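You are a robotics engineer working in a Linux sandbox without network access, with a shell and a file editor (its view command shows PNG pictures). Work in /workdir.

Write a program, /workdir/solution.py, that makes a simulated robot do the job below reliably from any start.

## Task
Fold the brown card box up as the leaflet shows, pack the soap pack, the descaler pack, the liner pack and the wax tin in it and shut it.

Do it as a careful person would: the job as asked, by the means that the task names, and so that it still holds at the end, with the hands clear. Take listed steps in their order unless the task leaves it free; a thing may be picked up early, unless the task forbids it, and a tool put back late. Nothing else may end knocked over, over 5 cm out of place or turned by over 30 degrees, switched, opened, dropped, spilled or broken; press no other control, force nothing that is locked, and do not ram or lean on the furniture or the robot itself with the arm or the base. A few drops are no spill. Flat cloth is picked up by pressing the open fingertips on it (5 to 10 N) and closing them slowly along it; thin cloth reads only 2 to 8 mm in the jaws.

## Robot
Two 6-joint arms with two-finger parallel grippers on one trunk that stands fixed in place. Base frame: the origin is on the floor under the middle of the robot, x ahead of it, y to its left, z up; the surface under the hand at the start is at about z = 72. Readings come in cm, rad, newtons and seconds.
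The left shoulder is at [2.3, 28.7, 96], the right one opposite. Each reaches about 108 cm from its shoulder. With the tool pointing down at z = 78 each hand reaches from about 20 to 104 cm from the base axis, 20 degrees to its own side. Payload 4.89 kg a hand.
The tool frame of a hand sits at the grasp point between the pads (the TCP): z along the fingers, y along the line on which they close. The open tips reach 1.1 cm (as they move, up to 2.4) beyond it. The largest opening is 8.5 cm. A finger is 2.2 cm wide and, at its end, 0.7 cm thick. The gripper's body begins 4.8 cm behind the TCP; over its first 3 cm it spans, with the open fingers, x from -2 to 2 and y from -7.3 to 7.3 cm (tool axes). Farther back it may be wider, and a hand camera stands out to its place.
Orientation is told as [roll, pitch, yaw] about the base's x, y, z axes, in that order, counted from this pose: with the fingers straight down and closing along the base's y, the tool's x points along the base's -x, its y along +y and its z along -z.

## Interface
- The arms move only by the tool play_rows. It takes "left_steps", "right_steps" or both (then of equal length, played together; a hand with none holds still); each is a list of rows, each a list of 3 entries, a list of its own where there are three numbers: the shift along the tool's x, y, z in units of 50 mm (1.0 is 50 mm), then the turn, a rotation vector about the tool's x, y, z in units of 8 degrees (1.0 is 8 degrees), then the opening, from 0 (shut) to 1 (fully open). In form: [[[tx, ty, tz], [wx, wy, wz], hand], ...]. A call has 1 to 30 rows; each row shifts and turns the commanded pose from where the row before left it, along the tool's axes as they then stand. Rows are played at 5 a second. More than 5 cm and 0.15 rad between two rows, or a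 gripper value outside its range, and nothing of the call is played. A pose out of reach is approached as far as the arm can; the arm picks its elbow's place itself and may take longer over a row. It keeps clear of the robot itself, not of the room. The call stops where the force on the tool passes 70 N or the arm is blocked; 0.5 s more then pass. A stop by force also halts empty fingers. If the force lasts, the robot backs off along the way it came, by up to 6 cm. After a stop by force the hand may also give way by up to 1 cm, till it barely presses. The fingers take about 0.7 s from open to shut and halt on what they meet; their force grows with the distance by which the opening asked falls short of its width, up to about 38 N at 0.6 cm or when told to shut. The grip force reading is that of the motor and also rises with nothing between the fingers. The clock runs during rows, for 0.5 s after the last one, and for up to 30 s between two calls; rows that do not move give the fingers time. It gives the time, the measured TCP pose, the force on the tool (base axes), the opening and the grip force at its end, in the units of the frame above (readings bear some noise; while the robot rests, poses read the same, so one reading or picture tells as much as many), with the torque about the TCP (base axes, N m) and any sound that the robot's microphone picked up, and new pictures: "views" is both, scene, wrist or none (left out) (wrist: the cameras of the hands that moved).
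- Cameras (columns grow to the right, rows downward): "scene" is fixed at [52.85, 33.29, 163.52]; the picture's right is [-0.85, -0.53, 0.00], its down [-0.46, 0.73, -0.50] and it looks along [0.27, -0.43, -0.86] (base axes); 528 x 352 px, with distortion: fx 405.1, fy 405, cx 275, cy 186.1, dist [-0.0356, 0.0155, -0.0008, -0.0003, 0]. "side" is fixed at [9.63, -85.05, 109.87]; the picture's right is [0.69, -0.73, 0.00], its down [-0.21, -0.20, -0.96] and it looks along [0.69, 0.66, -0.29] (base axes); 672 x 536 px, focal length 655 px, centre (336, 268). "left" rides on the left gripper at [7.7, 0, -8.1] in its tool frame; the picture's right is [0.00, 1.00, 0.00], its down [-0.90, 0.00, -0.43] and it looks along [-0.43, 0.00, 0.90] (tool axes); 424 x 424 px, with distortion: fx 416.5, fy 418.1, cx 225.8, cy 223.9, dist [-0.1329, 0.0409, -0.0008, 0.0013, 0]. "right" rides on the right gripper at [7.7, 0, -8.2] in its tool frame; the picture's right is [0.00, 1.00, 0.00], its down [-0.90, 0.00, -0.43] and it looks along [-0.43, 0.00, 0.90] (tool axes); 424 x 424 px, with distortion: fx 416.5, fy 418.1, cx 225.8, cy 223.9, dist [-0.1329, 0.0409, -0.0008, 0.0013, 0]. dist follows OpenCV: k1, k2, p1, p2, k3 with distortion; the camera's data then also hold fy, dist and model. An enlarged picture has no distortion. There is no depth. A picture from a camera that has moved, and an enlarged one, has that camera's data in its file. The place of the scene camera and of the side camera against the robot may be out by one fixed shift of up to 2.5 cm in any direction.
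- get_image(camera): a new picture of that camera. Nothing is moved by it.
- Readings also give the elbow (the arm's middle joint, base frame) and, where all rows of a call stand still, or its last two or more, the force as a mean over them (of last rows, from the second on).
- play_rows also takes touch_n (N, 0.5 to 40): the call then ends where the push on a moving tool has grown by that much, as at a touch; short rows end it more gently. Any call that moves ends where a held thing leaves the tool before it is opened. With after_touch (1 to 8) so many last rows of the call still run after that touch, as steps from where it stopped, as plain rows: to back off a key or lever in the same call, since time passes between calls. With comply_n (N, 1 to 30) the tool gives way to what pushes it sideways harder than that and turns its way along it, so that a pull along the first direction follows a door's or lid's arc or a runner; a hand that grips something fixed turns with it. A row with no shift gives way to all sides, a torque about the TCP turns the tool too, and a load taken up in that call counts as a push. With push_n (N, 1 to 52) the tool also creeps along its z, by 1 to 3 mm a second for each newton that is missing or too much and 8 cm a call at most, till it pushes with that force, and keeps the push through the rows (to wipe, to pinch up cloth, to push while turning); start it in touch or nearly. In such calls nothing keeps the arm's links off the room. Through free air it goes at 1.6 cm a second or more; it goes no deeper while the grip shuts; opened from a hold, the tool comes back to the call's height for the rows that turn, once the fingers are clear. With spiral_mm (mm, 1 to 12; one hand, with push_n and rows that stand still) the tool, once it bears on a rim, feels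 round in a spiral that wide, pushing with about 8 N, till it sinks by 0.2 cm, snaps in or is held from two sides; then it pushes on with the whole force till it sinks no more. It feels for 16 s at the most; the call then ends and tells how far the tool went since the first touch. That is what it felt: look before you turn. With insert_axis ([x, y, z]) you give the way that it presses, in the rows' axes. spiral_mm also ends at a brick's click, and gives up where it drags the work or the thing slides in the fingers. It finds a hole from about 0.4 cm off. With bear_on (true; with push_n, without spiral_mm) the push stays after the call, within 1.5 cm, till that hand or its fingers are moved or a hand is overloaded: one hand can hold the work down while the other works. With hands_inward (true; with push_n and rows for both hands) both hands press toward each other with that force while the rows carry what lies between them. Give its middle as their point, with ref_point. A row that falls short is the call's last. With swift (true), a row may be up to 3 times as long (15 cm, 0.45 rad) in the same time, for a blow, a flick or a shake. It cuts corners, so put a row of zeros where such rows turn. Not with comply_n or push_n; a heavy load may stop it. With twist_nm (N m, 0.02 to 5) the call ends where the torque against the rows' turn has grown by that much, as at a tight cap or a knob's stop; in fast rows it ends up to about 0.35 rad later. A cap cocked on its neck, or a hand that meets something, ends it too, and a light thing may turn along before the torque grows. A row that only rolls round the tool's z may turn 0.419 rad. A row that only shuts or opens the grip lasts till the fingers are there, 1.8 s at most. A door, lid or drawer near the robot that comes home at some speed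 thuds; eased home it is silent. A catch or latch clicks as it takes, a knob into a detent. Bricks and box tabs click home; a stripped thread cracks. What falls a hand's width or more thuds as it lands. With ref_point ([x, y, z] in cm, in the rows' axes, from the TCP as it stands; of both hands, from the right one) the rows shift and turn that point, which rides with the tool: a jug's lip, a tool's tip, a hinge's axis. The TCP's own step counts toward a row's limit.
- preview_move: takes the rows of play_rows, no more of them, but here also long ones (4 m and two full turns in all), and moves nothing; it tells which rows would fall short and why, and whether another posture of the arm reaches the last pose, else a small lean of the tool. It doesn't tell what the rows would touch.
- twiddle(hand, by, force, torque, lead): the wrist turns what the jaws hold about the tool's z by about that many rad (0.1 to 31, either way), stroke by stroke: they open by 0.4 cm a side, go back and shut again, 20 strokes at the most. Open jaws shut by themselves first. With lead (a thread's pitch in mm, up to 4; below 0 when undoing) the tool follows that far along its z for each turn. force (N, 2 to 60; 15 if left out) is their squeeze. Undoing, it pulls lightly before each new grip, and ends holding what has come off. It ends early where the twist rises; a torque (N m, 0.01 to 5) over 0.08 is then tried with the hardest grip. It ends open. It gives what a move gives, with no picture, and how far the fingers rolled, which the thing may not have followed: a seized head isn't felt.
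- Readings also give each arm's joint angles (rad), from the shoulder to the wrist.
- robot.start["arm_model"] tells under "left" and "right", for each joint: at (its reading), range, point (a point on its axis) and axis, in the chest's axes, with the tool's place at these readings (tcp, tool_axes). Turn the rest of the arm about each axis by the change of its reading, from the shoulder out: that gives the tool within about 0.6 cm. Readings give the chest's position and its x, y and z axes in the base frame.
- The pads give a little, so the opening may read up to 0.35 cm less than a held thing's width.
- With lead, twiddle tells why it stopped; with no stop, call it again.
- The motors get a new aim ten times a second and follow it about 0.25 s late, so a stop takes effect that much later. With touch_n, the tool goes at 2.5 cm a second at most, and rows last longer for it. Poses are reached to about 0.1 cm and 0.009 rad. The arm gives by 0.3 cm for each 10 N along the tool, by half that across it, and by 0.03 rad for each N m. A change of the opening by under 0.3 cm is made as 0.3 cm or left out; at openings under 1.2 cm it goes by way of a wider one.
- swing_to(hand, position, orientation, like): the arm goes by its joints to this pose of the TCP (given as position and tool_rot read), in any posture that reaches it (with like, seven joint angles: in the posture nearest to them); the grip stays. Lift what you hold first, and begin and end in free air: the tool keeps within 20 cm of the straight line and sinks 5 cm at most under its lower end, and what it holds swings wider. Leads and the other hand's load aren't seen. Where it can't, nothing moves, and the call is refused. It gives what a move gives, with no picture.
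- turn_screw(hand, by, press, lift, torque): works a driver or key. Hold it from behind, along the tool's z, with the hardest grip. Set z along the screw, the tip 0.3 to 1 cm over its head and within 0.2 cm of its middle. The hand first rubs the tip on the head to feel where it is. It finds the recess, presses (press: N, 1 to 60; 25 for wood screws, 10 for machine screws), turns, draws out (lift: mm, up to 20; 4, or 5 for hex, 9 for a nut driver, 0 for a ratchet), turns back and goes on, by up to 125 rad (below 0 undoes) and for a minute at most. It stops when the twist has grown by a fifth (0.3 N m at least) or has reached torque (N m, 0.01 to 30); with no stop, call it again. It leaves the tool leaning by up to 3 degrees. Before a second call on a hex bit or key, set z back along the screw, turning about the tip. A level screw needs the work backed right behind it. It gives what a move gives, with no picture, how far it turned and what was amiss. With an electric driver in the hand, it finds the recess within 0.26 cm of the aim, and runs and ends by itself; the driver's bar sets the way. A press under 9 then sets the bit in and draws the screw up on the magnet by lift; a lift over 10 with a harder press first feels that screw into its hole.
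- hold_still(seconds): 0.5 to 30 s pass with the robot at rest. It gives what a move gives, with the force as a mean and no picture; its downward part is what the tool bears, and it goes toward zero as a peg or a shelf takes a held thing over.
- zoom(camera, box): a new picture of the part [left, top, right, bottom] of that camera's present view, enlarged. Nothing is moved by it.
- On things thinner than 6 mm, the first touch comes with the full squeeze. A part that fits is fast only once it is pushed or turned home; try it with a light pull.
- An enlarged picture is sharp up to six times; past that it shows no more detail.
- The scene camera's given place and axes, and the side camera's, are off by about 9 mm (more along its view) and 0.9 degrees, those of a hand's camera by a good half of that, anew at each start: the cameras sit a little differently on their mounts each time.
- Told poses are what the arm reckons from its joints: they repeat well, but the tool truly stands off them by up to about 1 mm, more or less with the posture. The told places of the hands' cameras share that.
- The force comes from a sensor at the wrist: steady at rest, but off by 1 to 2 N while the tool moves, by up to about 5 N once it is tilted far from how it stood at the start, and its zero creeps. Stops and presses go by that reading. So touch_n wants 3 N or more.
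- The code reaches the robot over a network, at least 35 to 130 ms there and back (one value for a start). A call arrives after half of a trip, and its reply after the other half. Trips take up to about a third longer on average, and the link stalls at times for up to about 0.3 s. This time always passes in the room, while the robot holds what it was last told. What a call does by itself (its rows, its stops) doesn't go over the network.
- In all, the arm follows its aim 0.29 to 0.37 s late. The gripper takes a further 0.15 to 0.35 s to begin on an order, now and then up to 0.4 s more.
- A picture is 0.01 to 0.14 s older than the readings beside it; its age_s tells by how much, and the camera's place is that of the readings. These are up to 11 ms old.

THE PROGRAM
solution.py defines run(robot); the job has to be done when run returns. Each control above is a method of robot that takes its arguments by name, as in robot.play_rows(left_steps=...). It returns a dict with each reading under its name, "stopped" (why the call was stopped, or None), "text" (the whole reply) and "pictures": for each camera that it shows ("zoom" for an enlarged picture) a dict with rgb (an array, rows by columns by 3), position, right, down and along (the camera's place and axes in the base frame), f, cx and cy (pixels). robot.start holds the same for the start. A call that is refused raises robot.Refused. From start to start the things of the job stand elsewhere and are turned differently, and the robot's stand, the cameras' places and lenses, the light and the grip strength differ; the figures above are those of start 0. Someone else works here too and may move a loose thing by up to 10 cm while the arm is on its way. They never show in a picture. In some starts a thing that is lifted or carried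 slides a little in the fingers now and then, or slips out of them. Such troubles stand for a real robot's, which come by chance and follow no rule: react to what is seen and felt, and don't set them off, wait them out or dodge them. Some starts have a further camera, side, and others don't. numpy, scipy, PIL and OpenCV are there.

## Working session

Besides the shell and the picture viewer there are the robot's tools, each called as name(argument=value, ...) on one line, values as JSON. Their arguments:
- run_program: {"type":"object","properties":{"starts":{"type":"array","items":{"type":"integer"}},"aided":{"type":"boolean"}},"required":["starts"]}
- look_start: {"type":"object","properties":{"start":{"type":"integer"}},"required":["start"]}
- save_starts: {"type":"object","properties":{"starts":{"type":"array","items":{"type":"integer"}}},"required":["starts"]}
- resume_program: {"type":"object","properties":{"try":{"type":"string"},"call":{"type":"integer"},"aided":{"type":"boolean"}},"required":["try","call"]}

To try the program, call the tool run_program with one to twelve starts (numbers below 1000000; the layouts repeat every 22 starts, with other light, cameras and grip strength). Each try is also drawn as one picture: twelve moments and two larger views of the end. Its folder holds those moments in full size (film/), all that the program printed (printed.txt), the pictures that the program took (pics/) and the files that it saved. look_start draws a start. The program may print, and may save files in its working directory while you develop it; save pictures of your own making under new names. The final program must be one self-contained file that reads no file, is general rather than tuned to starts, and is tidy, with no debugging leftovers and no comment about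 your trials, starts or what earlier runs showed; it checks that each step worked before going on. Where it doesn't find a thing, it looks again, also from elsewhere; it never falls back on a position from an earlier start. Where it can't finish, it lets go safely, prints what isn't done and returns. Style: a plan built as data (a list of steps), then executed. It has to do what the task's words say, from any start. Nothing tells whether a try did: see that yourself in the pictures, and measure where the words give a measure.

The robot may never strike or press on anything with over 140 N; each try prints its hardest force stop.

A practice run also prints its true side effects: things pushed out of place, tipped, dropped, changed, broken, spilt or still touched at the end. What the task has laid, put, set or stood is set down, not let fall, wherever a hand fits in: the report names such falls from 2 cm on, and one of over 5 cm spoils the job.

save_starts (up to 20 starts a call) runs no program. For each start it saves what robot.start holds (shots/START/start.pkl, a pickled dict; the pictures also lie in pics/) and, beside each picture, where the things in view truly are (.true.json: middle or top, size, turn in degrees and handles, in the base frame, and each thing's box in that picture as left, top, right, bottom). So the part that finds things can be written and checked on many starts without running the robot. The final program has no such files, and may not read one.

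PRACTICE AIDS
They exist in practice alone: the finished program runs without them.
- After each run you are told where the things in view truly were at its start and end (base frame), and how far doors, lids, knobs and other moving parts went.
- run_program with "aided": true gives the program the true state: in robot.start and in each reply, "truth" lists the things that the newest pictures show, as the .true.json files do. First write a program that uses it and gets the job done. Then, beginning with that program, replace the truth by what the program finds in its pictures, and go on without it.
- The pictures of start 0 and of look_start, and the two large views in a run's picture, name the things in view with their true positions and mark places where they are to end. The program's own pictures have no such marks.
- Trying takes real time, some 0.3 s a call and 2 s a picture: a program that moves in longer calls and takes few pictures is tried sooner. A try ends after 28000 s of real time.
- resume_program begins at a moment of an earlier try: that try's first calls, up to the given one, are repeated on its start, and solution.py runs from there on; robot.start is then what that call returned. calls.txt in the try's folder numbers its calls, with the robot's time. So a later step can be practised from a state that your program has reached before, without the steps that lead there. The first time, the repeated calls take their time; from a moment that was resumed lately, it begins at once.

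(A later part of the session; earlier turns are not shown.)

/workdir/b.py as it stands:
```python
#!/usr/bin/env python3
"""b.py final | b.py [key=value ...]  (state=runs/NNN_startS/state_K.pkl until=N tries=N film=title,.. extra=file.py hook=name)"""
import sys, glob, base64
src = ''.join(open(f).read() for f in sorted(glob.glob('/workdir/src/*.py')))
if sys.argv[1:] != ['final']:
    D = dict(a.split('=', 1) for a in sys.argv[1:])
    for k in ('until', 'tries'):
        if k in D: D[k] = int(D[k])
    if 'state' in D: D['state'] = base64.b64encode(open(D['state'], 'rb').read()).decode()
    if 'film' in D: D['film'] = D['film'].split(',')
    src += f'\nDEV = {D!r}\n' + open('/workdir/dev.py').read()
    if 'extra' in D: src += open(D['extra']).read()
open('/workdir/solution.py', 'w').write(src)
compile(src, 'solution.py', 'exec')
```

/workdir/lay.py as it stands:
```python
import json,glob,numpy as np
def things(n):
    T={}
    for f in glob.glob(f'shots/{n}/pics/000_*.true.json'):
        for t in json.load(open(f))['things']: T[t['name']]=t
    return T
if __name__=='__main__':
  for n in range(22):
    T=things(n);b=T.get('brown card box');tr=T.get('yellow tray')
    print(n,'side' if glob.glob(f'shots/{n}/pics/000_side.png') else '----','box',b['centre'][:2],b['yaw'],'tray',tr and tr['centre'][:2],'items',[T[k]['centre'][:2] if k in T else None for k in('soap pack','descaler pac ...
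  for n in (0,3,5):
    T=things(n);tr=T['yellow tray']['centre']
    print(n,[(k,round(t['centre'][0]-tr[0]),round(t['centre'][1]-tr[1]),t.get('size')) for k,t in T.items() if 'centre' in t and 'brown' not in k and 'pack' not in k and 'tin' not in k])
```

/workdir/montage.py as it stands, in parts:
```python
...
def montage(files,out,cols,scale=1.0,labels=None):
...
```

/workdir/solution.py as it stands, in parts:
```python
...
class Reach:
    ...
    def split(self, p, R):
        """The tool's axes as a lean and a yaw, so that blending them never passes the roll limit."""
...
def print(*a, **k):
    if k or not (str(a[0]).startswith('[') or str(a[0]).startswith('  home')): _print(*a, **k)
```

```bash
cd /workdir && timeout 560 python3 dry.py 0 5 13 17 2>&1 | tail -12; ./b.py final && python3 - <<'EOF'
import ast,re,collections
s=open('/workdir/solution.py').read();t=ast.parse(s)
names=collections.Counter(re.findall(r'[A-Za-z_]\w*',s))
for n in ast.walk(t):
    if isinstance(n,(ast.FunctionDef,ast.ClassDef)) and names[n.name]<2: print('unused',n.name)
    if isinstance(n,ast.Name) and isinstance(n.ctx,ast.Store) and names[n.id]<2: print('unused',n.id)
    if isinstance(n,ast.alias) and names[(n.asname or n.name).split('.')[-1]]<2: print('unused',n.name)
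    if isinstance(n,ast.FunctionDef):
        body=ast.get_source_segment(s,n);c=collections.Counter(re.findall(r'[A-Za-z_]\w*',body))
        for m in ast.walk(n):
            if isinstance(m,ast.Name) and isinstance(m.ctx,ast.Store) and c[m.id]<2 and m.id!='_': print('unused local',n.name,m.id)
            if isinstance(m,ast.arg) and c[m.arg]<2 and m.arg!='self': print('unused arg',n.name,m.arg)
print(len(s.split('\n')),'lines; longest',sorted(map(len,s.split('\n')))[-8:])
EOF
```

```text
0 xe=40 [55.7 -8. ] t=907 lil0 [L6 hi0 z1.6 0s] wal0 [L48 hi16 z6.0 1s] del0 [L33 hi12 z6.0 1s] sor20 [L22 hi0 z1.6 0s] sor0 [L34 hi13 z6.0 1s] lil0 [L25 hi13 z5.8 1s] cpu=11 ['ap=0.4 raise_side']
5 xe=40 [55.7 -6. ] t=880 wal0 [L4 hi0 z1.6 0s] wal0 [L34 hi16 z5.8 1s] del0 [L56 hi13 z5.8 2s] sol0 [L38 hi13 z5.8 1s] lil0 [L47 hi11 z6.0 1s] cpu=11 []
13 xe=50 [ 65.7 -12. ] t=909 lil0 [L6 hi0 z1.6 0s] wal32 [L24 hi0 z2.7 1s] wal0 [L53 hi18 z5.8 1s] del0 [L29 hi13 z6.0 1s] sol0 [L44 hi16 z6.0 1s] lil0 [L24 hi13 z6.0 1s] cpu=10 []
17 xe=50 [ 65.7 -12. ] t=932 wal0 [L13 hi0 z1.6 0s] der0 [L45 hi0 z1.6 0s] wal0 [L35 hi18 z5.8 1s] der0 [L48 hi11 z6.0 2s] sol32 [L13 hi0 z1.6 0s] sor0 [L27 hi12 z6.0 1s] lir0 [L25 hi12 z6.0 1s] cpu=12 ['room=-0.5 put/set_aside/clear_way ball16 at [77. 23. 99.] r5.5 rod [83. 25.]', 'room=-0.5 let_go/put/set_aside ball16 at [77. 23. 98.] r5.5 rod [83. 25.]', 'room=-0.5 take/take/pack ball16 at [77. 23. 99.] r5.5 rod [83. 25.]', 'room=-0.5 carry/put/pack ball16 at [77. 23. 99.] r5.5 rod [83. 25.]']
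unused run
1594 lines; longest [124, 124, 125, 126, 126, 126, 127, 130]
```

run_program(starts=[112,113,114,115,116,117,118,119,120,121,122,123])

```text
start 112: the program ran to its end; ended at 999 s after 380 calls; force stops 0; side effects: none; picture: runs/053_start112/film.png
truly, at the start (base frame, cm): brown card box middle [74.9, -24.9, 72.1], turned 8.0 degrees; soap pack middle [97.0, 12.1, 73.0], turned 79.0 degrees; brown card box inside top [74.9, -24.8, 72.3], turned 8.0 degrees; descaler pack middle [80.9, 14.4, 72.9], turned 138.0 degrees; liner pack middle [97.4, -10.2, 73.0], turned -82.0 degrees; wax tin middle [91.6, 2.2, 72.9], turned -103.0 degrees; brown card box left side middle [63.9, -26.4, 72.1], turned to 0.0 degrees (shut 90.0, open 0.0); brown card box left front ear middle [65.4, -37.3, 72.1], turned to -0.0 degrees (shut 90.0, open 0.0); brown card box left back ear middle [62.5, -15.7, 72.1], turned to 0.0 degrees (shut 90.0, open 0.0); brown card box front wall middle [76.4, -35.7, 72.1], turned to -0.0 degrees (shut 90.0, open 0.0); brown card box back wall middle [73.5, -14.2, 72.1], turned to -0.0 degrees (shut 90.0, open 0.0); brown card box wall top middle [76.8, -38.5, 72.1], turned to -0.0 degrees (shut 90.0, open 0.0); brown card box inner wall middle [77.1, -41.2, 72.1], turned to 0.0 degrees (shut 90.0, open 0.0); brown card box left lid wing middle [62.1, -4.9, 72.1], turned to 0.0 degrees (shut 90.0, open 0.0); yellow tray middle [64.6, 37.0, 73.4], turned -90.0 degrees; brown card box lid flap middle [70.8, 5.9, 72.1], turned to 0.0 degrees (shut 90.0, open 0.0)
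truly, at the end (base frame, cm): brown card box middle [66.7, -16.2, 72.1], turned 180.0 degrees; soap pack middle [63.5, -13.5, 73.3], turned 89.0 degrees; brown card box inside top [66.7, -16.3, 72.3], turned 180.0 degrees; descaler pack middle [69.7, -19.7, 73.2], turned 180.0 degrees; liner pack middle [69.8, -13.8, 73.3], turned 89.0 degrees; wax tin middle [63.4, -20.3, 73.2], turned -27.0 degrees
truly, parts that move: brown card box left side turns from 90 (shut) to 0 (open) degrees: 0 at the start, 0 to 159 on the way, 88.6 at the end; brown card box left front ear turns from 90 (shut) to 0 (open) degrees: -0 at the start, -71.5 to 142.6 on the way, 89.6 at the end; brown card box left back ear turns from 90 (shut) to 0 (open) degrees: 0 at the start, -71.4 to 172 on the way, 92.4 at the end; brown card box front wall turns from 90 (shut) to 0 (open) degrees: -0 at the start, -0.1 to 91.1 on the way, 89.5 at the end; brown card box back wall turns from 90 (shut) to 0 (open) degrees: -0 at the start, -0.2 to 90.6 on the way, 87.8 at the end; brown card box wall top turns from 90 (shut) to 0 (open) degrees: -0 at the start, -0 to 80.7 on the way, 79.1 at the end; brown card box inner wall turns from 90 (shut) to 0 (open) degrees: 0 at the start, 0 to 149.8 on the way, 100 at the end; brown card box left lid wing turns from 90 (shut) to 0 (open) degrees: 0 at the start, 0 to 172 on the way, 100.5 at the end
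pack the descaler pack: stopped in row 5 (left hand): the held thing left the tool; the commanded pose is now the measured one
pack the soap pack: stopped in row 8 (left hand): the held thing left the tool; the commanded pose is now the measured one
The box is folded, packed and shut.

start 113: the program ran to its end; ended at 867 s after 325 calls; force stops 0; side effects: none; picture: runs/053_start113/film.png
truly, at the start (base frame, cm): brown card box middle [77.5, -35.2, 72.1], turned 77.0 degrees; soap pack middle [62.6, -4.1, 73.0], turned -155.0 degrees; brown card box inside top [77.3, -35.2, 72.3], turned 77.0 degrees; descaler pack middle [61.6, 13.8, 72.9], turned 161.0 degrees; liner pack middle [74.3, -2.6, 73.0], turned -65.0 degrees; wax tin middle [92.4, -9.7, 72.9], turned -175.0 degrees; lift rod middle [73.4, 34.7, 82.8], turned -90.0 degrees; brown card box left lid wing middle [54.2, -40.0, 72.1], turned to 0.0 degrees (shut 90.0, open 0.0); brown card box left back ear middle [64.4, -43.5, 72.1], turned to 0.0 degrees (shut 90.0, open 0.0); brown card box lid middle [56.9, -30.3, 72.1], turned to 0.0 degrees (shut 90.0, open 0.0); brown card box back wall middle [66.9, -32.7, 72.1], turned to -0.0 degrees (shut 90.0, open 0.0); brown card box lid flap middle [47.2, -28.0, 72.1], turned to 0.0 degrees (shut 90.0, open 0.0); rod stand middle [73.3, 34.5, 75.0], turned -90.0 degrees; brown card box right lid wing middle [58.9, -20.4, 72.1], turned to 0.0 degrees (shut 90.0, open 0.0); brown card box left side middle [74.9, -46.1, 72.1], turned to 0.0 degrees (shut 90.0, open 0.0); brown card box right back ear middle [69.6, -21.9, 72.1], turned to 0.0 degrees (shut 90.0, open 0.0)
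truly, at the end (base frame, cm): brown card box middle [60.5, -22.9, 72.1], turned -177.0 degrees; soap pack middle [57.0, -20.2, 73.3], turned 93.0 degrees; brown card box inside top [60.5, -23.0, 72.3], turned -177.0 degrees; descaler pack middle [64.2, -26.1, 73.2], turned -177.0 degrees; liner pack middle [63.5, -19.9, 73.3], turned -87.0 degrees; wax tin middle [57.5, -27.1, 73.2], turned 88.0 degrees; lift rod middle [73.4, 34.7, 82.8], turned -90.0 degrees; yellow tray middle [54.6, 37.0, 73.4], turned -90.0 degrees; brown card box right back ear middle [55.0, -31.2, 74.6], turned to 89.8 degrees (shut 90.0, open 0.0)
truly, parts that move: brown card box left lid wing turns from 90 (shut) to 0 (open) degrees: 0 at the start, 0 to 172 on the way, 99.9 at the end; brown card box left back ear turns from 90 (shut) to 0 (open) degrees: 0 at the start, -52.5 to 172 on the way, 89.8 at the end; brown card box lid turns from 90 (shut) to 0 (open) degrees: 0 at the start, -0.9 to 94.2 on the way, 94.2 at the end; brown card box back wall turns from 90 (shut) to 0 (open) degrees: -0 at the start, -0.3 to 90.6 on the way, 87.6 at the end; brown card box lid flap turns from 90 (shut) to 0 (open) degrees: 0 at the start, 0 to 101.1 on the way, 85.3 at the end; brown card box right lid wing turns from 90 (shut) to 0 (open) degrees: 0 at the start, 0 to 172 on the way, 99.4 at the end; brown card box left side turns from 90 (shut) to 0 (open) degrees: 0 at the start, 0 to 154.1 on the way, 89.5 at the end; brown card box right back ear turns from 90 (shut) to 0 (open) degrees: 0 at the start, -67.4 to 172 on the way, 89.8 at the end
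The box is folded, packed and shut.

start 114: the program ran to its end; ended at 833 s after 319 calls; force stops 0; side effects: none; picture: runs/053_start114/film.png
truly, at the start (base frame, cm): brown card box middle [73.7, -26.4, 72.1], turned -110.0 degrees; soap pack middle [66.6, -1.2, 73.0], turned 63.0 degrees; brown card box inside top [73.8, -26.5, 72.3], turned -110.0 degrees; descaler pack middle [92.6, 6.5, 72.9], turned 52.0 degrees; liner pack middle [66.3, 10.4, 73.0], turned 128.0 degrees; wax tin middle [79.8, -1.8, 72.9], turned -97.0 degrees; lift rod middle [73.4, 34.7, 82.8], turned -90.0 degrees; brown card box right front ear middle [59.6, -33.1, 72.1], turned to -0.0 degrees (shut 90.0, open 0.0); brown card box inner wall middle [58.3, -20.8, 72.1], turned to 0.0 degrees (shut 90.0, open 0.0); rod stand middle [73.3, 34.5, 75.0], turned -90.0 degrees; brown card box wall top middle [60.8, -21.7, 72.1], turned to -0.0 degrees (shut 90.0, open 0.0); brown card box front wall middle [63.5, -22.7, 72.1], turned to -0.0 degrees (shut 90.0, open 0.0); yellow tray middle [54.6, 37.0, 73.4], turned -90.0 degrees; brown card box right side middle [69.9, -36.8, 72.1], turned to 0.0 degrees (shut 90.0, open 0.0); pedal pad middle [69.8, 44.5, 72.5], turned -90.0 degrees; brown card box left front ear middle [67.1, -12.2, 72.1], turned to -0.0 degrees (shut 90.0, open 0.0)
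truly, at the end (base frame, cm): brown card box middle [60.2, -23.0, 72.1], turned -178.0 degrees; soap pack middle [56.8, -20.2, 73.3], turned -88.0 degrees; brown card box inside top [60.2, -23.2, 72.3], turned -178.0 degrees; descaler pack middle [63.8, -26.4, 73.2], turned 2.0 degrees; liner pack middle [63.2, -20.2, 73.3], turned -88.0 degrees; wax tin middle [57.3, -27.0, 73.2], turned -154.0 degrees; lift rod middle [73.4, 34.7, 82.8], turned -90.0 degrees; yellow tray middle [54.6, 37.0, 73.4], turned -90.0 degrees; pedal lever middle [56.4, 54.0, 72.8], turned -90.0 degrees; brown card box right back ear middle [54.6, -31.3, 74.6], turned to 89.8 degrees (shut 90.0, open 0.0)
truly, parts that move: brown card box right front ear turns from 90 (shut) to 0 (open) degrees: -0 at the start, -69 to 141.8 on the way, 89.6 at the end; brown card box inner wall turns from 90 (shut) to 0 (open) degrees: 0 at the start, 0 to 146.9 on the way, 99.3 at the end; brown card box wall top turns from 90 (shut) to 0 (open) degrees: -0 at the start, -0 to 81.7 on the way, 80 at the end; brown card box front wall turns from 90 (shut) to 0 (open) degrees: -0 at the start, -0.1 to 91.4 on the way, 89.5 at the end; brown card box right side turns from 90 (shut) to 0 (open) degrees: 0 at the start, 0 to 158.7 on the way, 89.5 at the end; brown card box left front ear turns from 90 (shut) to 0 (open) degrees: -0 at the start, -72.7 to 142.2 on the way, 89.6 at the end; brown card box left side turns from 90 (shut) to 0 (open) degrees: 0 at the start, 0 to 159.3 on the way, 89.5 at the end; brown card box left back ear turns from 90 (shut) to 0 (open) degrees: 0 at the start, -72.7 to 172 on the way, 89.8 at the end
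The box is folded, packed and shut.

start 115: the program ran to its end; ended at 787 s after 296 calls; force stops 0; side effects: none; picture: runs/053_start115/film.png
truly, at the start (base frame, cm): brown card box middle [74.7, -9.5, 72.1], turned 164.0 degrees; soap pack middle [77.5, 20.5, 73.0], turned -8.0 degrees; brown card box inside top [74.7, -9.6, 72.3], turned 164.0 degrees; descaler pack middle [76.7, 40.3, 72.9], turned 112.0 degrees; liner pack middle [92.8, 26.4, 73.0], turned -61.0 degrees; wax tin middle [63.1, 17.7, 72.9], turned -90.0 degrees; lift rod middle [73.5, 54.7, 82.8], turned -90.0 degrees; rod stand middle [73.3, 54.5, 75.0], turned -90.0 degrees; yellow tray middle [54.6, 57.0, 73.4], turned -90.0 degrees; brown card box right side middle [64.0, -6.5, 72.1], turned to 0.0 degrees (shut 90.0, open 0.0); brown card box right back ear middle [61.1, -16.9, 72.1], turned to 0.0 degrees (shut 90.0, open 0.0); pedal pad middle [69.8, 64.5, 72.5], turned -90.0 degrees; brown card box right front ear middle [67.0, 4.1, 72.1], turned to -0.0 degrees (shut 90.0, open 0.0); hinge bracket middle [77.6, 64.6, 74.0], turned -90.0 degrees; brown card box back wall middle [71.8, -20.0, 72.1], turned to -0.0 degrees (shut 90.0, open 0.0); brown card box right lid wing middle [59.2, -27.5, 72.1], turned to 0.0 degrees (shut 90.0, open 0.0)
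truly, at the end (base frame, cm): brown card box middle [57.0, -7.9, 72.1], turned -178.0 degrees; soap pack middle [53.7, -5.2, 73.3], turned -88.0 degrees; brown card box inside top [57.0, -8.0, 72.3], turned -178.0 degrees; descaler pack middle [60.4, -11.3, 73.2], turned -178.0 degrees; liner pack middle [60.1, -5.1, 73.3], turned -89.0 degrees; wax tin middle [54.1, -11.9, 73.2], turned -179.0 degrees; lift rod middle [73.5, 54.7, 82.8], turned -90.0 degrees; yellow tray middle [54.6, 57.0, 73.4], turned -90.0 degrees
truly, parts that move: brown card box right side turns from 90 (shut) to 0 (open) degrees: 0 at the start, 0 to 159.2 on the way, 89.7 at the end; brown card box right back ear turns from 90 (shut) to 0 (open) degrees: 0 at the start, -72.5 to 172 on the way, 92.6 at the end; brown card box right front ear turns from 90 (shut) to 0 (open) degrees: -0 at the start, -72.6 to 143.4 on the way, 89.6 at the end; brown card box back wall turns from 90 (shut) to 0 (open) degrees: -0 at the start, -0.3 to 90.6 on the way, 87.9 at the end; brown card box right lid wing turns from 90 (shut) to 0 (open) degrees: 0 at the start, 0 to 172 on the way, 98.5 at the end; brown card box front wall turns from 90 (shut) to 0 (open) degrees: -0 at the start, -0.1 to 90.9 on the way, 89.5 at the end; brown card box wall top turns from 90 (shut) to 0 (open) degrees: -0 at the start, -0 to 80.3 on the way, 78.6 at the end; brown card box inner wall turns from 90 (shut) to 0 (open) degrees: 0 at the start, 0 to 150.2 on the way, 100.4 at the end
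The box is folded, packed and shut.

start 116: the program ran to its end; ended at 870 s after 335 calls; force stops 0; side effects: none; picture: runs/053_start116/film.png
truly, at the start (base frame, cm): brown card box middle [82.4, -23.0, 72.1], turned 136.0 degrees; soap pack middle [69.8, 16.1, 73.0], turned 15.0 degrees; brown card box inside top [82.3, -23.1, 72.3], turned 136.0 degrees; descaler pack middle [67.1, 27.0, 72.9], turned 33.0 degrees; liner pack middle [71.1, 4.8, 73.0], turned 26.0 degrees; wax tin middle [78.6, 22.0, 72.9], turned -12.0 degrees; lift rod middle [68.4, 44.7, 82.8], turned -90.0 degrees; brown card box right lid wing middle [60.2, -31.5, 72.1], turned to 0.0 degrees (shut 90.0, open 0.0); brown card box right back ear middle [66.9, -23.1, 72.1], turned to 0.0 degrees (shut 90.0, open 0.0); brown card box lid middle [67.7, -38.3, 72.1], turned to 0.0 degrees (shut 90.0, open 0.0); brown card box lid flap middle [60.9, -45.4, 72.1], turned to 0.0 degrees (shut 90.0, open 0.0); brown card box back wall middle [74.9, -30.8, 72.1], turned to -0.0 degrees (shut 90.0, open 0.0); rod stand middle [68.3, 44.5, 75.0], turned -90.0 degrees; brown card box right side middle [74.4, -15.3, 72.1], turned to 0.0 degrees (shut 90.0, open 0.0); brown card box left lid wing middle [74.8, -45.5, 72.1], turned to 0.0 degrees (shut 90.0, open 0.0); brown card box left back ear middle [82.9, -38.5, 72.1], turned to 0.0 degrees (shut 90.0, open 0.0)
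truly, at the end (base frame, cm): brown card box middle [59.3, -18.4, 72.1], turned -179.0 degrees; soap pack middle [56.2, -15.6, 73.3], turned -89.0 degrees; brown card box inside top [59.3, -18.5, 72.3], turned -179.0 degrees; descaler pack middle [62.7, -21.8, 73.2], turned 1.0 degrees; liner pack middle [62.6, -15.7, 73.3], turned -89.0 degrees; wax tin middle [56.2, -22.5, 73.2], turned -99.0 degrees; lift rod middle [68.4, 44.7, 82.8], turned -90.0 degrees; yellow tray middle [49.6, 47.0, 73.4], turned -90.0 degrees
truly, parts that move: brown card box right lid wing turns from 90 (shut) to 0 (open) degrees: 0 at the start, 0 to 172 on the way, 99.6 at the end; brown card box right back ear turns from 90 (shut) to 0 (open) degrees: 0 at the start, -71.8 to 172 on the way, 89.4 at the end; brown card box lid turns from 90 (shut) to 0 (open) degrees: 0 at the start, -1.2 to 94.6 on the way, 94.6 at the end; brown card box lid flap turns from 90 (shut) to 0 (open) degrees: 0 at the start, 0 to 105.7 on the way, 85.2 at the end; brown card box back wall turns from 90 (shut) to 0 (open) degrees: -0 at the start, -0.4 to 90.6 on the way, 87.8 at the end; brown card box right side turns from 90 (shut) to 0 (open) degrees: 0 at the start, 0 to 159 on the way, 89.6 at the end; brown card box left lid wing turns from 90 (shut) to 0 (open) degrees: 0 at the start, 0 to 172 on the way, 100.3 at the end; brown card box left back ear turns from 90 (shut) to 0 (open) degrees: 0 at the start, -69.3 to 172 on the way, 89.4 at the end
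pack the liner pack: stopped in row 11 (left hand): the held thing left the tool; the commanded pose is now the measured one
The box is folded, packed and shut.

start 117: the program ran to its end; ended at 873 s after 326 calls; force stops 0; side effects: none; picture: runs/053_start117/film.png
truly, at the start (base frame, cm): brown card box middle [74.9, -20.8, 72.1], turned -165.0 degrees; soap pack middle [87.9, 10.9, 73.0], turned -12.0 degrees; brown card box inside top [74.9, -20.9, 72.3], turned -165.0 degrees; descaler pack middle [76.8, 19.5, 72.9], turned -178.0 degrees; liner pack middle [100.6, 3.0, 73.0], turned 65.0 degrees; wax tin middle [104.9, -18.5, 72.9], turned -113.0 degrees; brown card box right side middle [64.1, -23.6, 72.1], turned to 0.0 degrees (shut 90.0, open 0.0); brown card box right back ear middle [66.9, -34.1, 72.1], turned to 0.0 degrees (shut 90.0, open 0.0); brown card box right front ear middle [61.3, -13.0, 72.1], turned to -0.0 degrees (shut 90.0, open 0.0); brown card box right lid wing middle [70.6, -44.2, 72.1], turned to 0.0 degrees (shut 90.0, open 0.0); brown card box back wall middle [77.6, -31.3, 72.1], turned to -0.0 degrees (shut 90.0, open 0.0); yellow tray middle [69.6, 42.0, 73.4], turned -90.0 degrees; brown card box front wall middle [72.1, -10.3, 72.1], turned to -0.0 degrees (shut 90.0, open 0.0); brown card box lid middle [80.3, -41.3, 72.1], turned to 0.0 degrees (shut 90.0, open 0.0); brown card box wall top middle [71.4, -7.6, 72.1], turned to -0.0 degrees (shut 90.0, open 0.0); lift rod middle [88.4, 39.7, 82.8], turned -90.0 degrees
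truly, at the end (base frame, cm): brown card box middle [72.4, -10.5, 72.1], turned -179.0 degrees; soap pack middle [69.4, -7.6, 73.3], turned -89.0 degrees; brown card box inside top [72.4, -10.7, 72.3], turned -179.0 degrees; descaler pack middle [75.7, -13.8, 73.2], turned -179.0 degrees; liner pack middle [75.8, -7.5, 73.3], turned 92.0 degrees; wax tin middle [69.5, -14.6, 73.2], turned -164.0 degrees
truly, parts that move: brown card box right side turns from 90 (shut) to 0 (open) degrees: 0 at the start, 0 to 158.5 on the way, 89.5 at the end; brown card box right back ear turns from 90 (shut) to 0 (open) degrees: 0 at the start, -70.1 to 172 on the way, 89.8 at the end; brown card box right front ear turns from 90 (shut) to 0 (open) degrees: -0 at the start, -70.1 to 142.5 on the way, 89.6 at the end; brown card box right lid wing turns from 90 (shut) to 0 (open) degrees: 0 at the start, 0 to 172 on the way, 99.6 at the end; brown card box back wall turns from 90 (shut) to 0 (open) degrees: -0 at the start, -0.8 to 90.6 on the way, 87.6 at the end; brown card box front wall turns from 90 (shut) to 0 (open) degrees: -0 at the start, -0.1 to 91.8 on the way, 89.5 at the end; brown card box lid turns from 90 (shut) to 0 (open) degrees: 0 at the start, -0.8 to 94.2 on the way, 94.2 at the end; brown card box wall top turns from 90 (shut) to 0 (open) degrees: -0 at the start, -0 to 81.6 on the way, 80 at the end
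The box is folded, packed and shut.

start 118: the program ran to its end; ended at 868 s after 313 calls; force stops 0; side effects: none; picture: runs/053_start118/film.png
truly, at the start (base frame, cm): brown card box middle [75.0, -21.6, 72.1], turned -171.0 degrees; soap pack middle [87.3, 7.9, 73.0], turned -122.0 degrees; brown card box inside top [75.1, -21.8, 72.3], turned -171.0 degrees; descaler pack middle [77.4, 29.6, 72.9], turned 102.0 degrees; liner pack middle [87.9, 18.8, 73.0], turned -6.0 degrees; wax tin middle [98.9, 3.3, 72.9], turned 4.0 degrees; lift rod middle [83.5, 44.7, 82.8], turned -90.0 degrees; brown card box right side middle [64.1, -23.4, 72.1], turned to 0.0 degrees (shut 90.0, open 0.0); brown card box right back ear middle [65.8, -34.1, 72.1], turned to 0.0 degrees (shut 90.0, open 0.0); yellow tray middle [64.6, 47.0, 73.4], turned -90.0 degrees; brown card box right front ear middle [62.4, -12.5, 72.1], turned to -0.0 degrees (shut 90.0, open 0.0); rod stand middle [83.3, 44.5, 75.0], turned -90.0 degrees; brown card box back wall middle [76.7, -32.4, 72.1], turned to 0.0 degrees (shut 90.0, open 0.0); brown card box right lid wing middle [68.4, -44.5, 72.1], turned to 0.0 degrees (shut 90.0, open 0.0); brown card box front wall middle [73.4, -10.9, 72.1], turned to -0.0 degrees (shut 90.0, open 0.0); brown card box wall top middle [72.9, -8.1, 72.1], turned to -0.0 degrees (shut 90.0, open 0.0)
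truly, at the end (base frame, cm): brown card box middle [67.3, -16.4, 72.1], turned -178.0 degrees; soap pack middle [64.2, -13.5, 73.3], turned 92.0 degrees; brown card box inside top [67.3, -16.6, 72.3], turned -178.0 degrees; descaler pack middle [70.7, -19.7, 73.2], turned 1.0 degrees; liner pack middle [70.5, -13.5, 73.3], turned -88.0 degrees; wax tin middle [64.4, -20.3, 73.2], turned -59.0 degrees
truly, parts that move: brown card box right side turns from 90 (shut) to 0 (open) degrees: 0 at the start, 0 to 158.5 on the way, 89.5 at the end; brown card box right back ear turns from 90 (shut) to 0 (open) degrees: 0 at the start, -68.7 to 172 on the way, 90.6 at the end; brown card box right front ear turns from 90 (shut) to 0 (open) degrees: -0 at the start, -68.7 to 141.6 on the way, 89.6 at the end; brown card box back wall turns from 90 (shut) to 0 (open) degrees: 0 at the start, -0.2 to 90.6 on the way, 87.7 at the end; brown card box right lid wing turns from 90 (shut) to 0 (open) degrees: 0 at the start, 0 to 172 on the way, 99.4 at the end; brown card box front wall turns from 90 (shut) to 0 (open) degrees: -0 at the start, -0.1 to 91 on the way, 89.5 at the end; brown card box wall top turns from 90 (shut) to 0 (open) degrees: -0 at the start, -0 to 80.7 on the way, 78.8 at the end; brown card box left side turns from 90 (shut) to 0 (open) degrees: 0 at the start, 0 to 158.4 on the way, 89.5 at the end
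The box is folded, packed and shut.

start 119: the program ran to its end; ended at 834 s after 312 calls; force stops 0; side effects: none; picture: runs/053_start119/film.png
truly, at the start (base frame, cm): brown card box middle [76.7, -22.0, 72.1], turned -103.0 degrees; soap pack middle [69.2, 23.8, 73.0], turned -100.0 degrees; brown card box inside top [76.8, -22.1, 72.3], turned -103.0 degrees; descaler pack middle [67.0, 37.6, 72.9], turned 55.0 degrees; liner pack middle [64.6, 7.0, 73.0], turned 104.0 degrees; wax tin middle [85.1, 9.5, 72.9], turned 53.0 degrees; lift rod middle [68.5, 49.7, 82.8], turned -90.0 degrees; brown card box wall top middle [63.4, -18.9, 72.1], turned to -0.0 degrees (shut 90.0, open 0.0); brown card box inner wall middle [60.7, -18.2, 72.1], turned to 0.0 degrees (shut 90.0, open 0.0); brown card box front wall middle [66.1, -19.5, 72.1], turned to -0.0 degrees (shut 90.0, open 0.0); brown card box left front ear middle [68.5, -8.7, 72.1], turned to -0.0 degrees (shut 90.0, open 0.0); rod stand middle [68.3, 49.5, 75.0], turned -90.0 degrees; brown card box right front ear middle [63.4, -30.3, 72.1], turned to -0.0 degrees (shut 90.0, open 0.0); brown card box left side middle [79.2, -11.2, 72.1], turned to 0.0 degrees (shut 90.0, open 0.0); brown card box right side middle [74.1, -32.8, 72.1], turned to 0.0 degrees (shut 90.0, open 0.0); pedal pad middle [64.8, 59.5, 72.5], turned -90.0 degrees
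truly, at the end (base frame, cm): brown card box middle [58.3, -10.1, 72.1], turned -177.0 degrees; soap pack middle [55.1, -7.4, 73.3], turned 93.0 degrees; brown card box inside top [58.3, -10.2, 72.3], turned -177.0 degrees; descaler pack middle [61.7, -13.4, 73.2], turned 3.0 degrees; liner pack middle [61.3, -7.3, 73.3], turned 93.0 degrees; wax tin middle [55.3, -14.3, 73.2], turned -22.0 degrees; lift rod middle [68.5, 49.7, 82.8], turned -90.0 degrees; yellow tray middle [49.6, 52.0, 73.4], turned -90.0 degrees
truly, parts that move: brown card box wall top turns from 90 (shut) to 0 (open) degrees: -0 at the start, -0 to 81.8 on the way, 80.2 at the end; brown card box inner wall turns from 90 (shut) to 0 (open) degrees: 0 at the start, 0 to 152.1 on the way, 98.8 at the end; brown card box front wall turns from 90 (shut) to 0 (open) degrees: -0 at the start, -0.1 to 90.6 on the way, 89.5 at the end; brown card box left front ear turns from 90 (shut) to 0 (open) degrees: -0 at the start, -69.7 to 143.9 on the way, 89.6 at the end; brown card box right front ear turns from 90 (shut) to 0 (open) degrees: -0 at the start, -72.6 to 143.3 on the way, 89.6 at the end; brown card box left side turns from 90 (shut) to 0 (open) degrees: 0 at the start, 0 to 158.4 on the way, 89.5 at the end; brown card box right side turns from 90 (shut) to 0 (open) degrees: 0 at the start, 0 to 159.2 on the way, 89.5 at the end; brown card box left back ear turns from 90 (shut) to 0 (open) degrees: 0 at the start, -69.6 to 172 on the way, 89.8 at the end
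The box is folded, packed and shut.

start 120: the program ran to its end; ended at 842 s after 308 calls; force stops 0; side effects: none; picture: runs/053_start120/film.png
truly, at the start (base frame, cm): brown card box middle [76.2, -20.7, 72.1], turned 130.0 degrees; soap pack middle [62.1, 7.1, 73.0], turned -92.0 degrees; brown card box inside top [76.1, -20.8, 72.3], turned 130.0 degrees; descaler pack middle [63.9, 17.3, 72.9], turned -98.0 degrees; liner pack middle [81.8, 21.0, 73.0], turned -71.0 degrees; wax tin middle [70.6, 4.8, 72.9], turned -34.0 degrees; lift rod middle [73.5, 44.7, 82.8], turned -90.0 degrees; brown card box back wall middle [67.9, -27.7, 72.1], turned to -0.0 degrees (shut 90.0, open 0.0); brown card box left back ear middle [75.1, -36.2, 72.1], turned to 0.0 degrees (shut 90.0, open 0.0); brown card box left lid wing middle [66.3, -42.3, 72.1], turned to 0.0 degrees (shut 90.0, open 0.0); brown card box lid middle [60.0, -34.4, 72.1], turned to 0.0 degrees (shut 90.0, open 0.0); brown card box left side middle [83.4, -29.2, 72.1], turned to 0.0 degrees (shut 90.0, open 0.0); brown card box lid flap middle [52.5, -40.8, 72.1], turned to 0.0 degrees (shut 90.0, open 0.0); brown card box right lid wing middle [53.3, -26.9, 72.1], turned to 0.0 degrees (shut 90.0, open 0.0); brown card box right back ear middle [60.8, -19.2, 72.1], turned to 0.0 degrees (shut 90.0, open 0.0); rod stand middle [73.3, 44.5, 75.0], turned -90.0 degrees
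truly, at the end (base frame, cm): brown card box middle [60.4, -18.5, 72.1], turned -179.0 degrees; soap pack middle [57.0, -15.7, 73.3], turned -89.0 degrees; brown card box inside top [60.4, -18.6, 72.3], turned -179.0 degrees; descaler pack middle [63.8, -21.8, 73.2], turned -179.0 degrees; liner pack middle [63.4, -15.8, 73.3], turned -89.0 degrees; wax tin middle [57.2, -22.4, 73.2], turned -109.0 degrees; lift rod middle [73.5, 44.7, 82.8], turned -90.0 degrees; yellow tray middle [54.6, 47.0, 73.4], turned -90.0 degrees
truly, parts that move: brown card box back wall turns from 90 (shut) to 0 (open) degrees: -0 at the start, -1 to 90.6 on the way, 87.7 at the end; brown card box left back ear turns from 90 (shut) to 0 (open) degrees: 0 at the start, -69.8 to 172 on the way, 89.8 at the end; brown card box left lid wing turns from 90 (shut) to 0 (open) degrees: 0 at the start, 0 to 172 on the way, 100.2 at the end; brown card box lid turns from 90 (shut) to 0 (open) degrees: 0 at the start, -1 to 94.7 on the way, 94.7 at the end; brown card box left side turns from 90 (shut) to 0 (open) degrees: 0 at the start, 0 to 158.4 on the way, 89.6 at the end; brown card box lid flap turns from 90 (shut) to 0 (open) degrees: 0 at the start, 0 to 101.9 on the way, 85 at the end; brown card box right lid wing turns from 90 (shut) to 0 (open) degrees: 0 at the start, 0 to 172 on the way, 99.9 at the end; brown card box right back ear turns from 90 (shut) to 0 (open) degrees: 0 at the start, -72.4 to 172 on the way, 89.8 at the end
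The box is folded, packed and shut.

start 121: the program ran to its end; ended at 835 s after 312 calls; force stops 0; side effects: none; picture: runs/053_start121/film.png
truly, at the start (base frame, cm): brown card box middle [74.8, -16.8, 72.1], turned -157.0 degrees; soap pack middle [70.5, 25.4, 73.0], turned 55.0 degrees; brown card box inside top [74.9, -17.0, 72.3], turned -157.0 degrees; descaler pack middle [67.8, 13.6, 72.9], turned -48.0 degrees; liner pack middle [84.5, 13.4, 73.0], turned 71.0 degrees; wax tin middle [94.6, 10.3, 72.9], turned -114.0 degrees; lift rod middle [78.4, 39.7, 82.8], turned -90.0 degrees; yellow tray middle [59.6, 42.0, 73.4], turned -90.0 degrees; brown card box inner wall middle [68.4, -1.7, 72.1], turned to 0.0 degrees (shut 90.0, open 0.0); brown card box right side middle [64.5, -21.1, 72.1], turned to 0.0 degrees (shut 90.0, open 0.0); rod stand middle [78.3, 39.5, 75.0], turned -90.0 degrees; brown card box right front ear middle [60.3, -11.0, 72.1], turned to -0.0 degrees (shut 90.0, open 0.0); brown card box wall top middle [69.5, -4.2, 72.1], turned to -0.0 degrees (shut 90.0, open 0.0); brown card box right back ear middle [68.8, -31.1, 72.1], turned to 0.0 degrees (shut 90.0, open 0.0); brown card box front wall middle [70.6, -6.8, 72.1], turned to -0.0 degrees (shut 90.0, open 0.0); brown card box left front ear middle [80.8, -2.4, 72.1], turned to -0.0 degrees (shut 90.0, open 0.0)
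truly, at the end (base frame, cm): brown card box middle [62.1, -19.8, 72.1], turned -178.0 degrees; soap pack middle [58.9, -17.1, 73.3], turned -89.0 degrees; brown card box inside top [62.1, -20.0, 72.3], turned -178.0 degrees; descaler pack middle [65.7, -23.2, 73.2], turned 1.0 degrees; liner pack middle [65.4, -17.0, 73.3], turned -88.0 degrees; wax tin middle [59.1, -23.9, 73.2], turned 145.0 degrees; yellow tray middle [59.6, 42.0, 73.4], turned -90.0 degrees; lift rod middle [78.4, 39.7, 82.8], turned -90.0 degrees
truly, parts that move: brown card box inner wall turns from 90 (shut) to 0 (open) degrees: 0 at the start, 0 to 149.9 on the way, 100.4 at the end; brown card box right side turns from 90 (shut) to 0 (open) degrees: 0 at the start, 0 to 159.9 on the way, 89.5 at the end; brown card box right front ear turns from 90 (shut) to 0 (open) degrees: -0 at the start, -74.8 to 142 on the way, 89.6 at the end; brown card box wall top turns from 90 (shut) to 0 (open) degrees: -0 at the start, -0 to 80.4 on the way, 78.6 at the end; brown card box right back ear turns from 90 (shut) to 0 (open) degrees: 0 at the start, -74.8 to 172 on the way, 89.8 at the end; brown card box front wall turns from 90 (shut) to 0 (open) degrees: -0 at the start, -0.1 to 91.2 on the way, 89.5 at the end; brown card box left front ear turns from 90 (shut) to 0 (open) degrees: -0 at the start, -68.2 to 142.9 on the way, 89.6 at the end; brown card box left side turns from 90 (shut) to 0 (open) degrees: 0 at the start, 0 to 158.3 on the way, 89.5 at the end
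The box is folded, packed and shut.

start 122: the program ran to its end; ended at 828 s after 312 calls; force stops 0; side effects: none; picture: runs/053_start122/film.png
truly, at the start (base frame, cm): brown card box middle [81.8, -18.3, 72.1], turned 143.0 degrees; soap pack middle [67.6, 9.3, 73.0], turned -8.0 degrees; brown card box inside top [81.7, -18.5, 72.3], turned 143.0 degrees; descaler pack middle [81.1, 24.7, 72.9], turned 95.0 degrees; liner pack middle [69.8, 17.8, 73.0], turned -69.0 degrees; wax tin middle [58.6, 14.5, 72.9], turned 26.0 degrees; lift rod middle [73.5, 49.7, 82.8], turned -90.0 degrees; brown card box right back ear middle [66.4, -20.4, 72.1], turned to 0.0 degrees (shut 90.0, open 0.0); brown card box right lid wing middle [60.8, -29.6, 72.1], turned to 0.0 degrees (shut 90.0, open 0.0); brown card box right side middle [72.9, -11.7, 72.1], turned to 0.0 degrees (shut 90.0, open 0.0); yellow tray middle [54.6, 52.0, 73.4], turned -90.0 degrees; rod stand middle [73.3, 49.5, 75.0], turned -90.0 degrees; brown card box back wall middle [75.3, -27.1, 72.1], turned to -0.0 degrees (shut 90.0, open 0.0); brown card box lid middle [69.1, -35.3, 72.1], turned to 0.0 degrees (shut 90.0, open 0.0); brown card box lid flap middle [63.2, -43.3, 72.1], turned to 0.0 degrees (shut 90.0, open 0.0); brown card box right front ear middle [79.4, -2.9, 72.1], turned to -0.0 degrees (shut 90.0, open 0.0)
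truly, at the end (base frame, cm): brown card box middle [58.9, -12.7, 72.1], turned -179.0 degrees; soap pack middle [55.7, -9.9, 73.3], turned -89.0 degrees; brown card box inside top [58.9, -12.9, 72.3], turned -179.0 degrees; descaler pack middle [62.1, -16.4, 73.2], turned -179.0 degrees; liner pack middle [62.0, -9.8, 73.3], turned -89.0 degrees; wax tin middle [55.8, -16.9, 73.2], turned -67.0 degrees; lift rod middle [73.5, 49.7, 82.8], turned -90.0 degrees; yellow tray middle [54.6, 52.0, 73.4], turned -90.0 degrees
truly, parts that move: brown card box right back ear turns from 90 (shut) to 0 (open) degrees: 0 at the start, -67.7 to 172 on the way, 89.8 at the end; brown card box right lid wing turns from 90 (shut) to 0 (open) degrees: 0 at the start, 0 to 172 on the way, 98.7 at the end; brown card box right side turns from 90 (shut) to 0 (open) degrees: 0 at the start, 0 to 158.4 on the way, 89.5 at the end; brown card box back wall turns from 90 (shut) to 0 (open) degrees: -0 at the start, -0.2 to 90.6 on the way, 87.6 at the end; brown card box lid turns from 90 (shut) to 0 (open) degrees: 0 at the start, -0.9 to 94.1 on the way, 94.1 at the end; brown card box lid flap turns from 90 (shut) to 0 (open) degrees: 0 at the start, 0 to 103.8 on the way, 85.7 at the end; brown card box right front ear turns from 90 (shut) to 0 (open) degrees: -0 at the start, -67.7 to 143.2 on the way, 89.6 at the end; brown card box front wall turns from 90 (shut) to 0 (open) degrees: -0 at the start, -0.1 to 91.5 on the way, 89.5 at the end
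The box is folded, packed and shut.

start 123: the program ran to its end; ended at 874 s after 326 calls; force stops 0; side effects: none; picture: runs/053_start123/film.png
truly, at the start (base frame, cm): brown card box middle [78.9, -20.0, 72.1], turned -143.0 degrees; soap pack middle [92.4, 16.0, 73.0], turned 167.0 degrees; brown card box inside top [79.0, -20.1, 72.3], turned -143.0 degrees; descaler pack middle [87.7, 5.0, 72.9], turned 143.0 degrees; liner pack middle [73.8, 8.2, 73.0], turned 138.0 degrees; wax tin middle [101.8, 5.8, 72.9], turned 20.0 degrees; brown card box right front ear middle [63.4, -18.0, 72.1], turned to -0.0 degrees (shut 90.0, open 0.0); lift rod middle [83.4, 39.7, 82.8], turned -90.0 degrees; yellow tray middle [64.6, 42.0, 73.4], turned -90.0 degrees; brown card box inner wall middle [68.9, -6.9, 72.1], turned to 0.0 degrees (shut 90.0, open 0.0); brown card box right side middle [70.1, -26.7, 72.1], turned to 0.0 degrees (shut 90.0, open 0.0); brown card box wall top middle [70.6, -9.1, 72.1], turned to -0.0 degrees (shut 90.0, open 0.0); brown card box left front ear middle [81.0, -4.5, 72.1], turned to -0.0 degrees (shut 90.0, open 0.0); rod stand middle [83.3, 39.5, 75.0], turned -90.0 degrees; brown card box front wall middle [72.3, -11.3, 72.1], turned to -0.0 degrees (shut 90.0, open 0.0); brown card box right back ear middle [76.7, -35.3, 72.1], turned to 0.0 degrees (shut 90.0, open 0.0)
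truly, at the end (base frame, cm): brown card box middle [67.4, -16.6, 72.1], turned -179.0 degrees; soap pack middle [64.1, -13.7, 73.3], turned 91.0 degrees; brown card box inside top [67.4, -16.8, 72.3], turned -179.0 degrees; descaler pack middle [70.8, -19.8, 73.2], turned -179.0 degrees; liner pack middle [70.6, -13.8, 73.3], turned -89.0 degrees; wax tin middle [64.4, -20.8, 73.2], turned 50.0 degrees
truly, parts that move: brown card box right front ear turns from 90 (shut) to 0 (open) degrees: -0 at the start, -70.7 to 142.3 on the way, 89.6 at the end; brown card box inner wall turns from 90 (shut) to 0 (open) degrees: 0 at the start, 0 to 147 on the way, 100.1 at the end; brown card box right side turns from 90 (shut) to 0 (open) degrees: 0 at the start, 0 to 158.6 on the way, 89.5 at the end; brown card box wall top turns from 90 (shut) to 0 (open) degrees: -0 at the start, -0 to 80.7 on the way, 79 at the end; brown card box left front ear turns from 90 (shut) to 0 (open) degrees: -0 at the start, -62.4 to 140.5 on the way, 89.6 at the end; brown card box front wall turns from 90 (shut) to 0 (open) degrees: -0 at the start, -0.1 to 91.3 on the way, 89.5 at the end; brown card box right back ear turns from 90 (shut) to 0 (open) degrees: 0 at the start, -70.6 to 172 on the way, 89.8 at the end; brown card box left side turns from 90 (shut) to 0 (open) degrees: 0 at the start, 0 to 156.5 on the way, 89.5 at the end
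The box is folded, packed and shut.
```

```bash
cd /workdir && cmp solution.py runs/053_start112/solution.py && cat src/*.py | cmp - solution.py && echo same && cp solution.py solution_053.py && rm -rf src_053 && cp -r src src_053; ls runs/053_start112/film runs/053_start112/pics | head -30; ls runs/053_start112/pics | tail -4; cat montage.py | head -20
```

```text
same
runs/053_start112/film:
00_0s.png
01_40s.png
02_78s.png
03_104s.png
04_154s.png
05_226s.png
06_318s.png
07_449s.png
08_625s.png
09_736s.png
10_863s.png
11_999s.png

runs/053_start112/pics:
000_left.json
000_left.png
000_right.json
000_right.png
000_scene.json
000_scene.png
000_side.json
000_side.png
002_left.json
002_left.png
003_right.json
003_right.png
006_left.json
006_left.png
007_right.json
432_left.json
432_left.png
433_right.json
433_right.png
import sys
from PIL import Image, ImageDraw
def montage(files,out,cols,scale=1.0,labels=None):
    ims=[Image.open(f).convert('RGB') for f in files]
    w=max(i.width for i in ims);h=max(i.height for i in ims)
    w=int(w*scale);h=int(h*scale)
    rows=(len(ims)+cols-1)//cols
    M=Image.new('RGB',(w*cols,h*rows))
    for k,i in enumerate(ims):
        i=i.resize((int(i.width*scale),int(i.height*scale)),Image.LANCZOS)
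        ImageDraw.Draw(i).text((3,3),labels[k] if labels else files[k][-28:],fill=(255,255,0))
        M.paste(i,((k%cols)*w,(k//cols)*h))
    M.save(out)
if __name__=='__main__':
    montage(sys.argv[4:],sys.argv[1],int(sys.argv[2]),float(sys.argv[3]))
```

View /workdir/runs/053_start112/film.png

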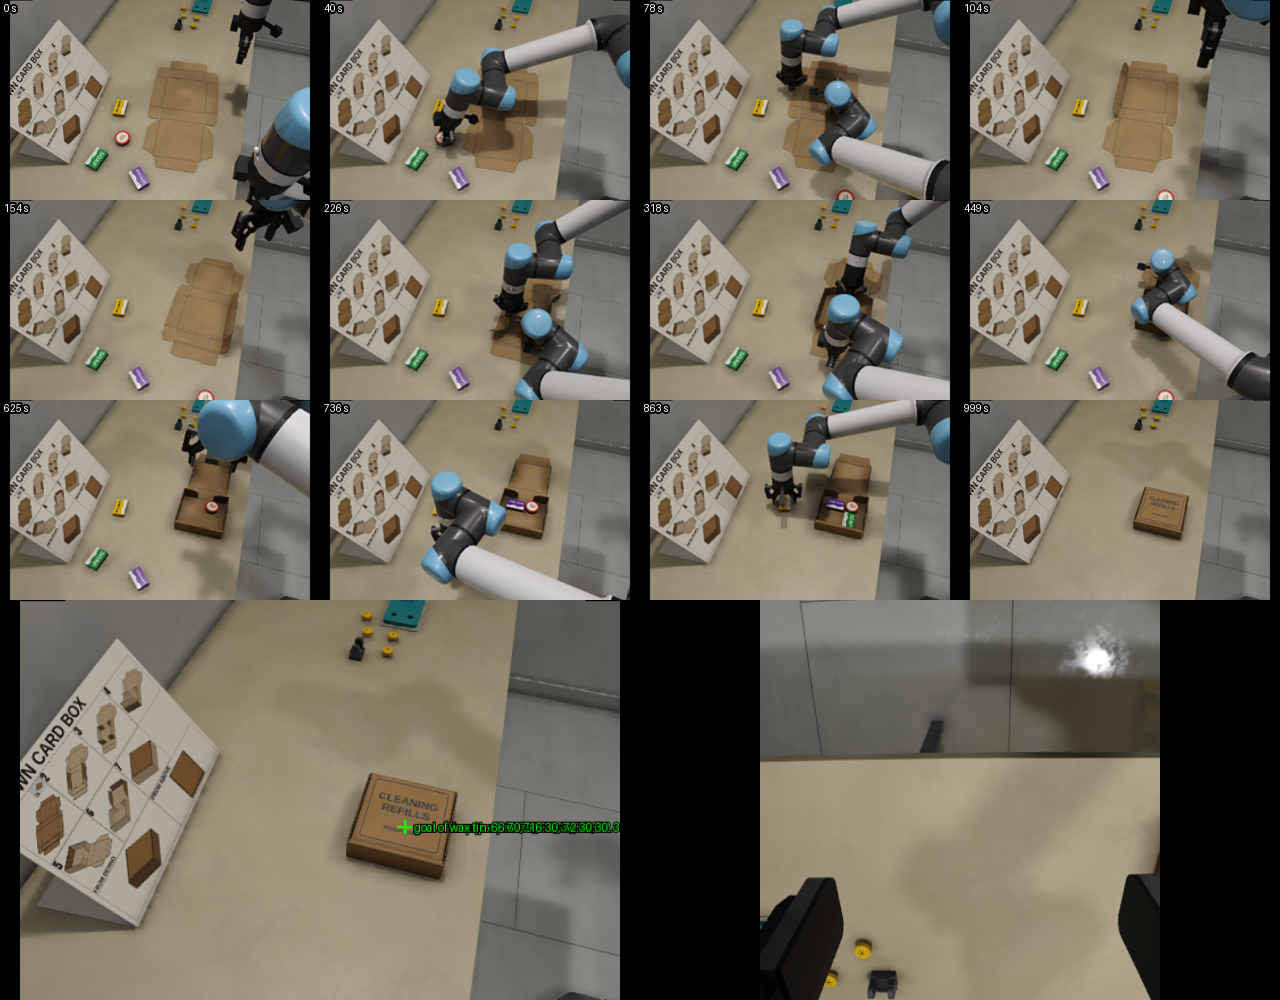

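```bash
cd /workdir && python3 - <<'EOF'
import glob
from montage import montage
S=range(112,124)
montage([sorted(glob.glob(f'runs/053_start{s}/pics/*_right.png'))[-1] for s in S],'v/end053_close.png',4,0.7,[str(s) for s in S])
montage([sorted(glob.glob(f'runs/053_start{s}/film/11_*.png'))[-1] for s in S],'v/end053_scene.png',4,0.55,[str(s) for s in S])
EOF
grep -n -iE "#.*(start|trial|run |debug|test)|\"\"\".*(trial|debug|earlier)" solution.py; grep -nE "open\(|pickle|truth|DEV|time\.sleep|print\(" solution.py
```

```text
1579:            print(f"{step.title}: {trouble}")
1583:                print(f"drawing back: {further}")
1591:            print("Not done:", "; ".join(left.title for left in PLAN[index:]))
1593:    print("The box is folded, packed and shut.")
```

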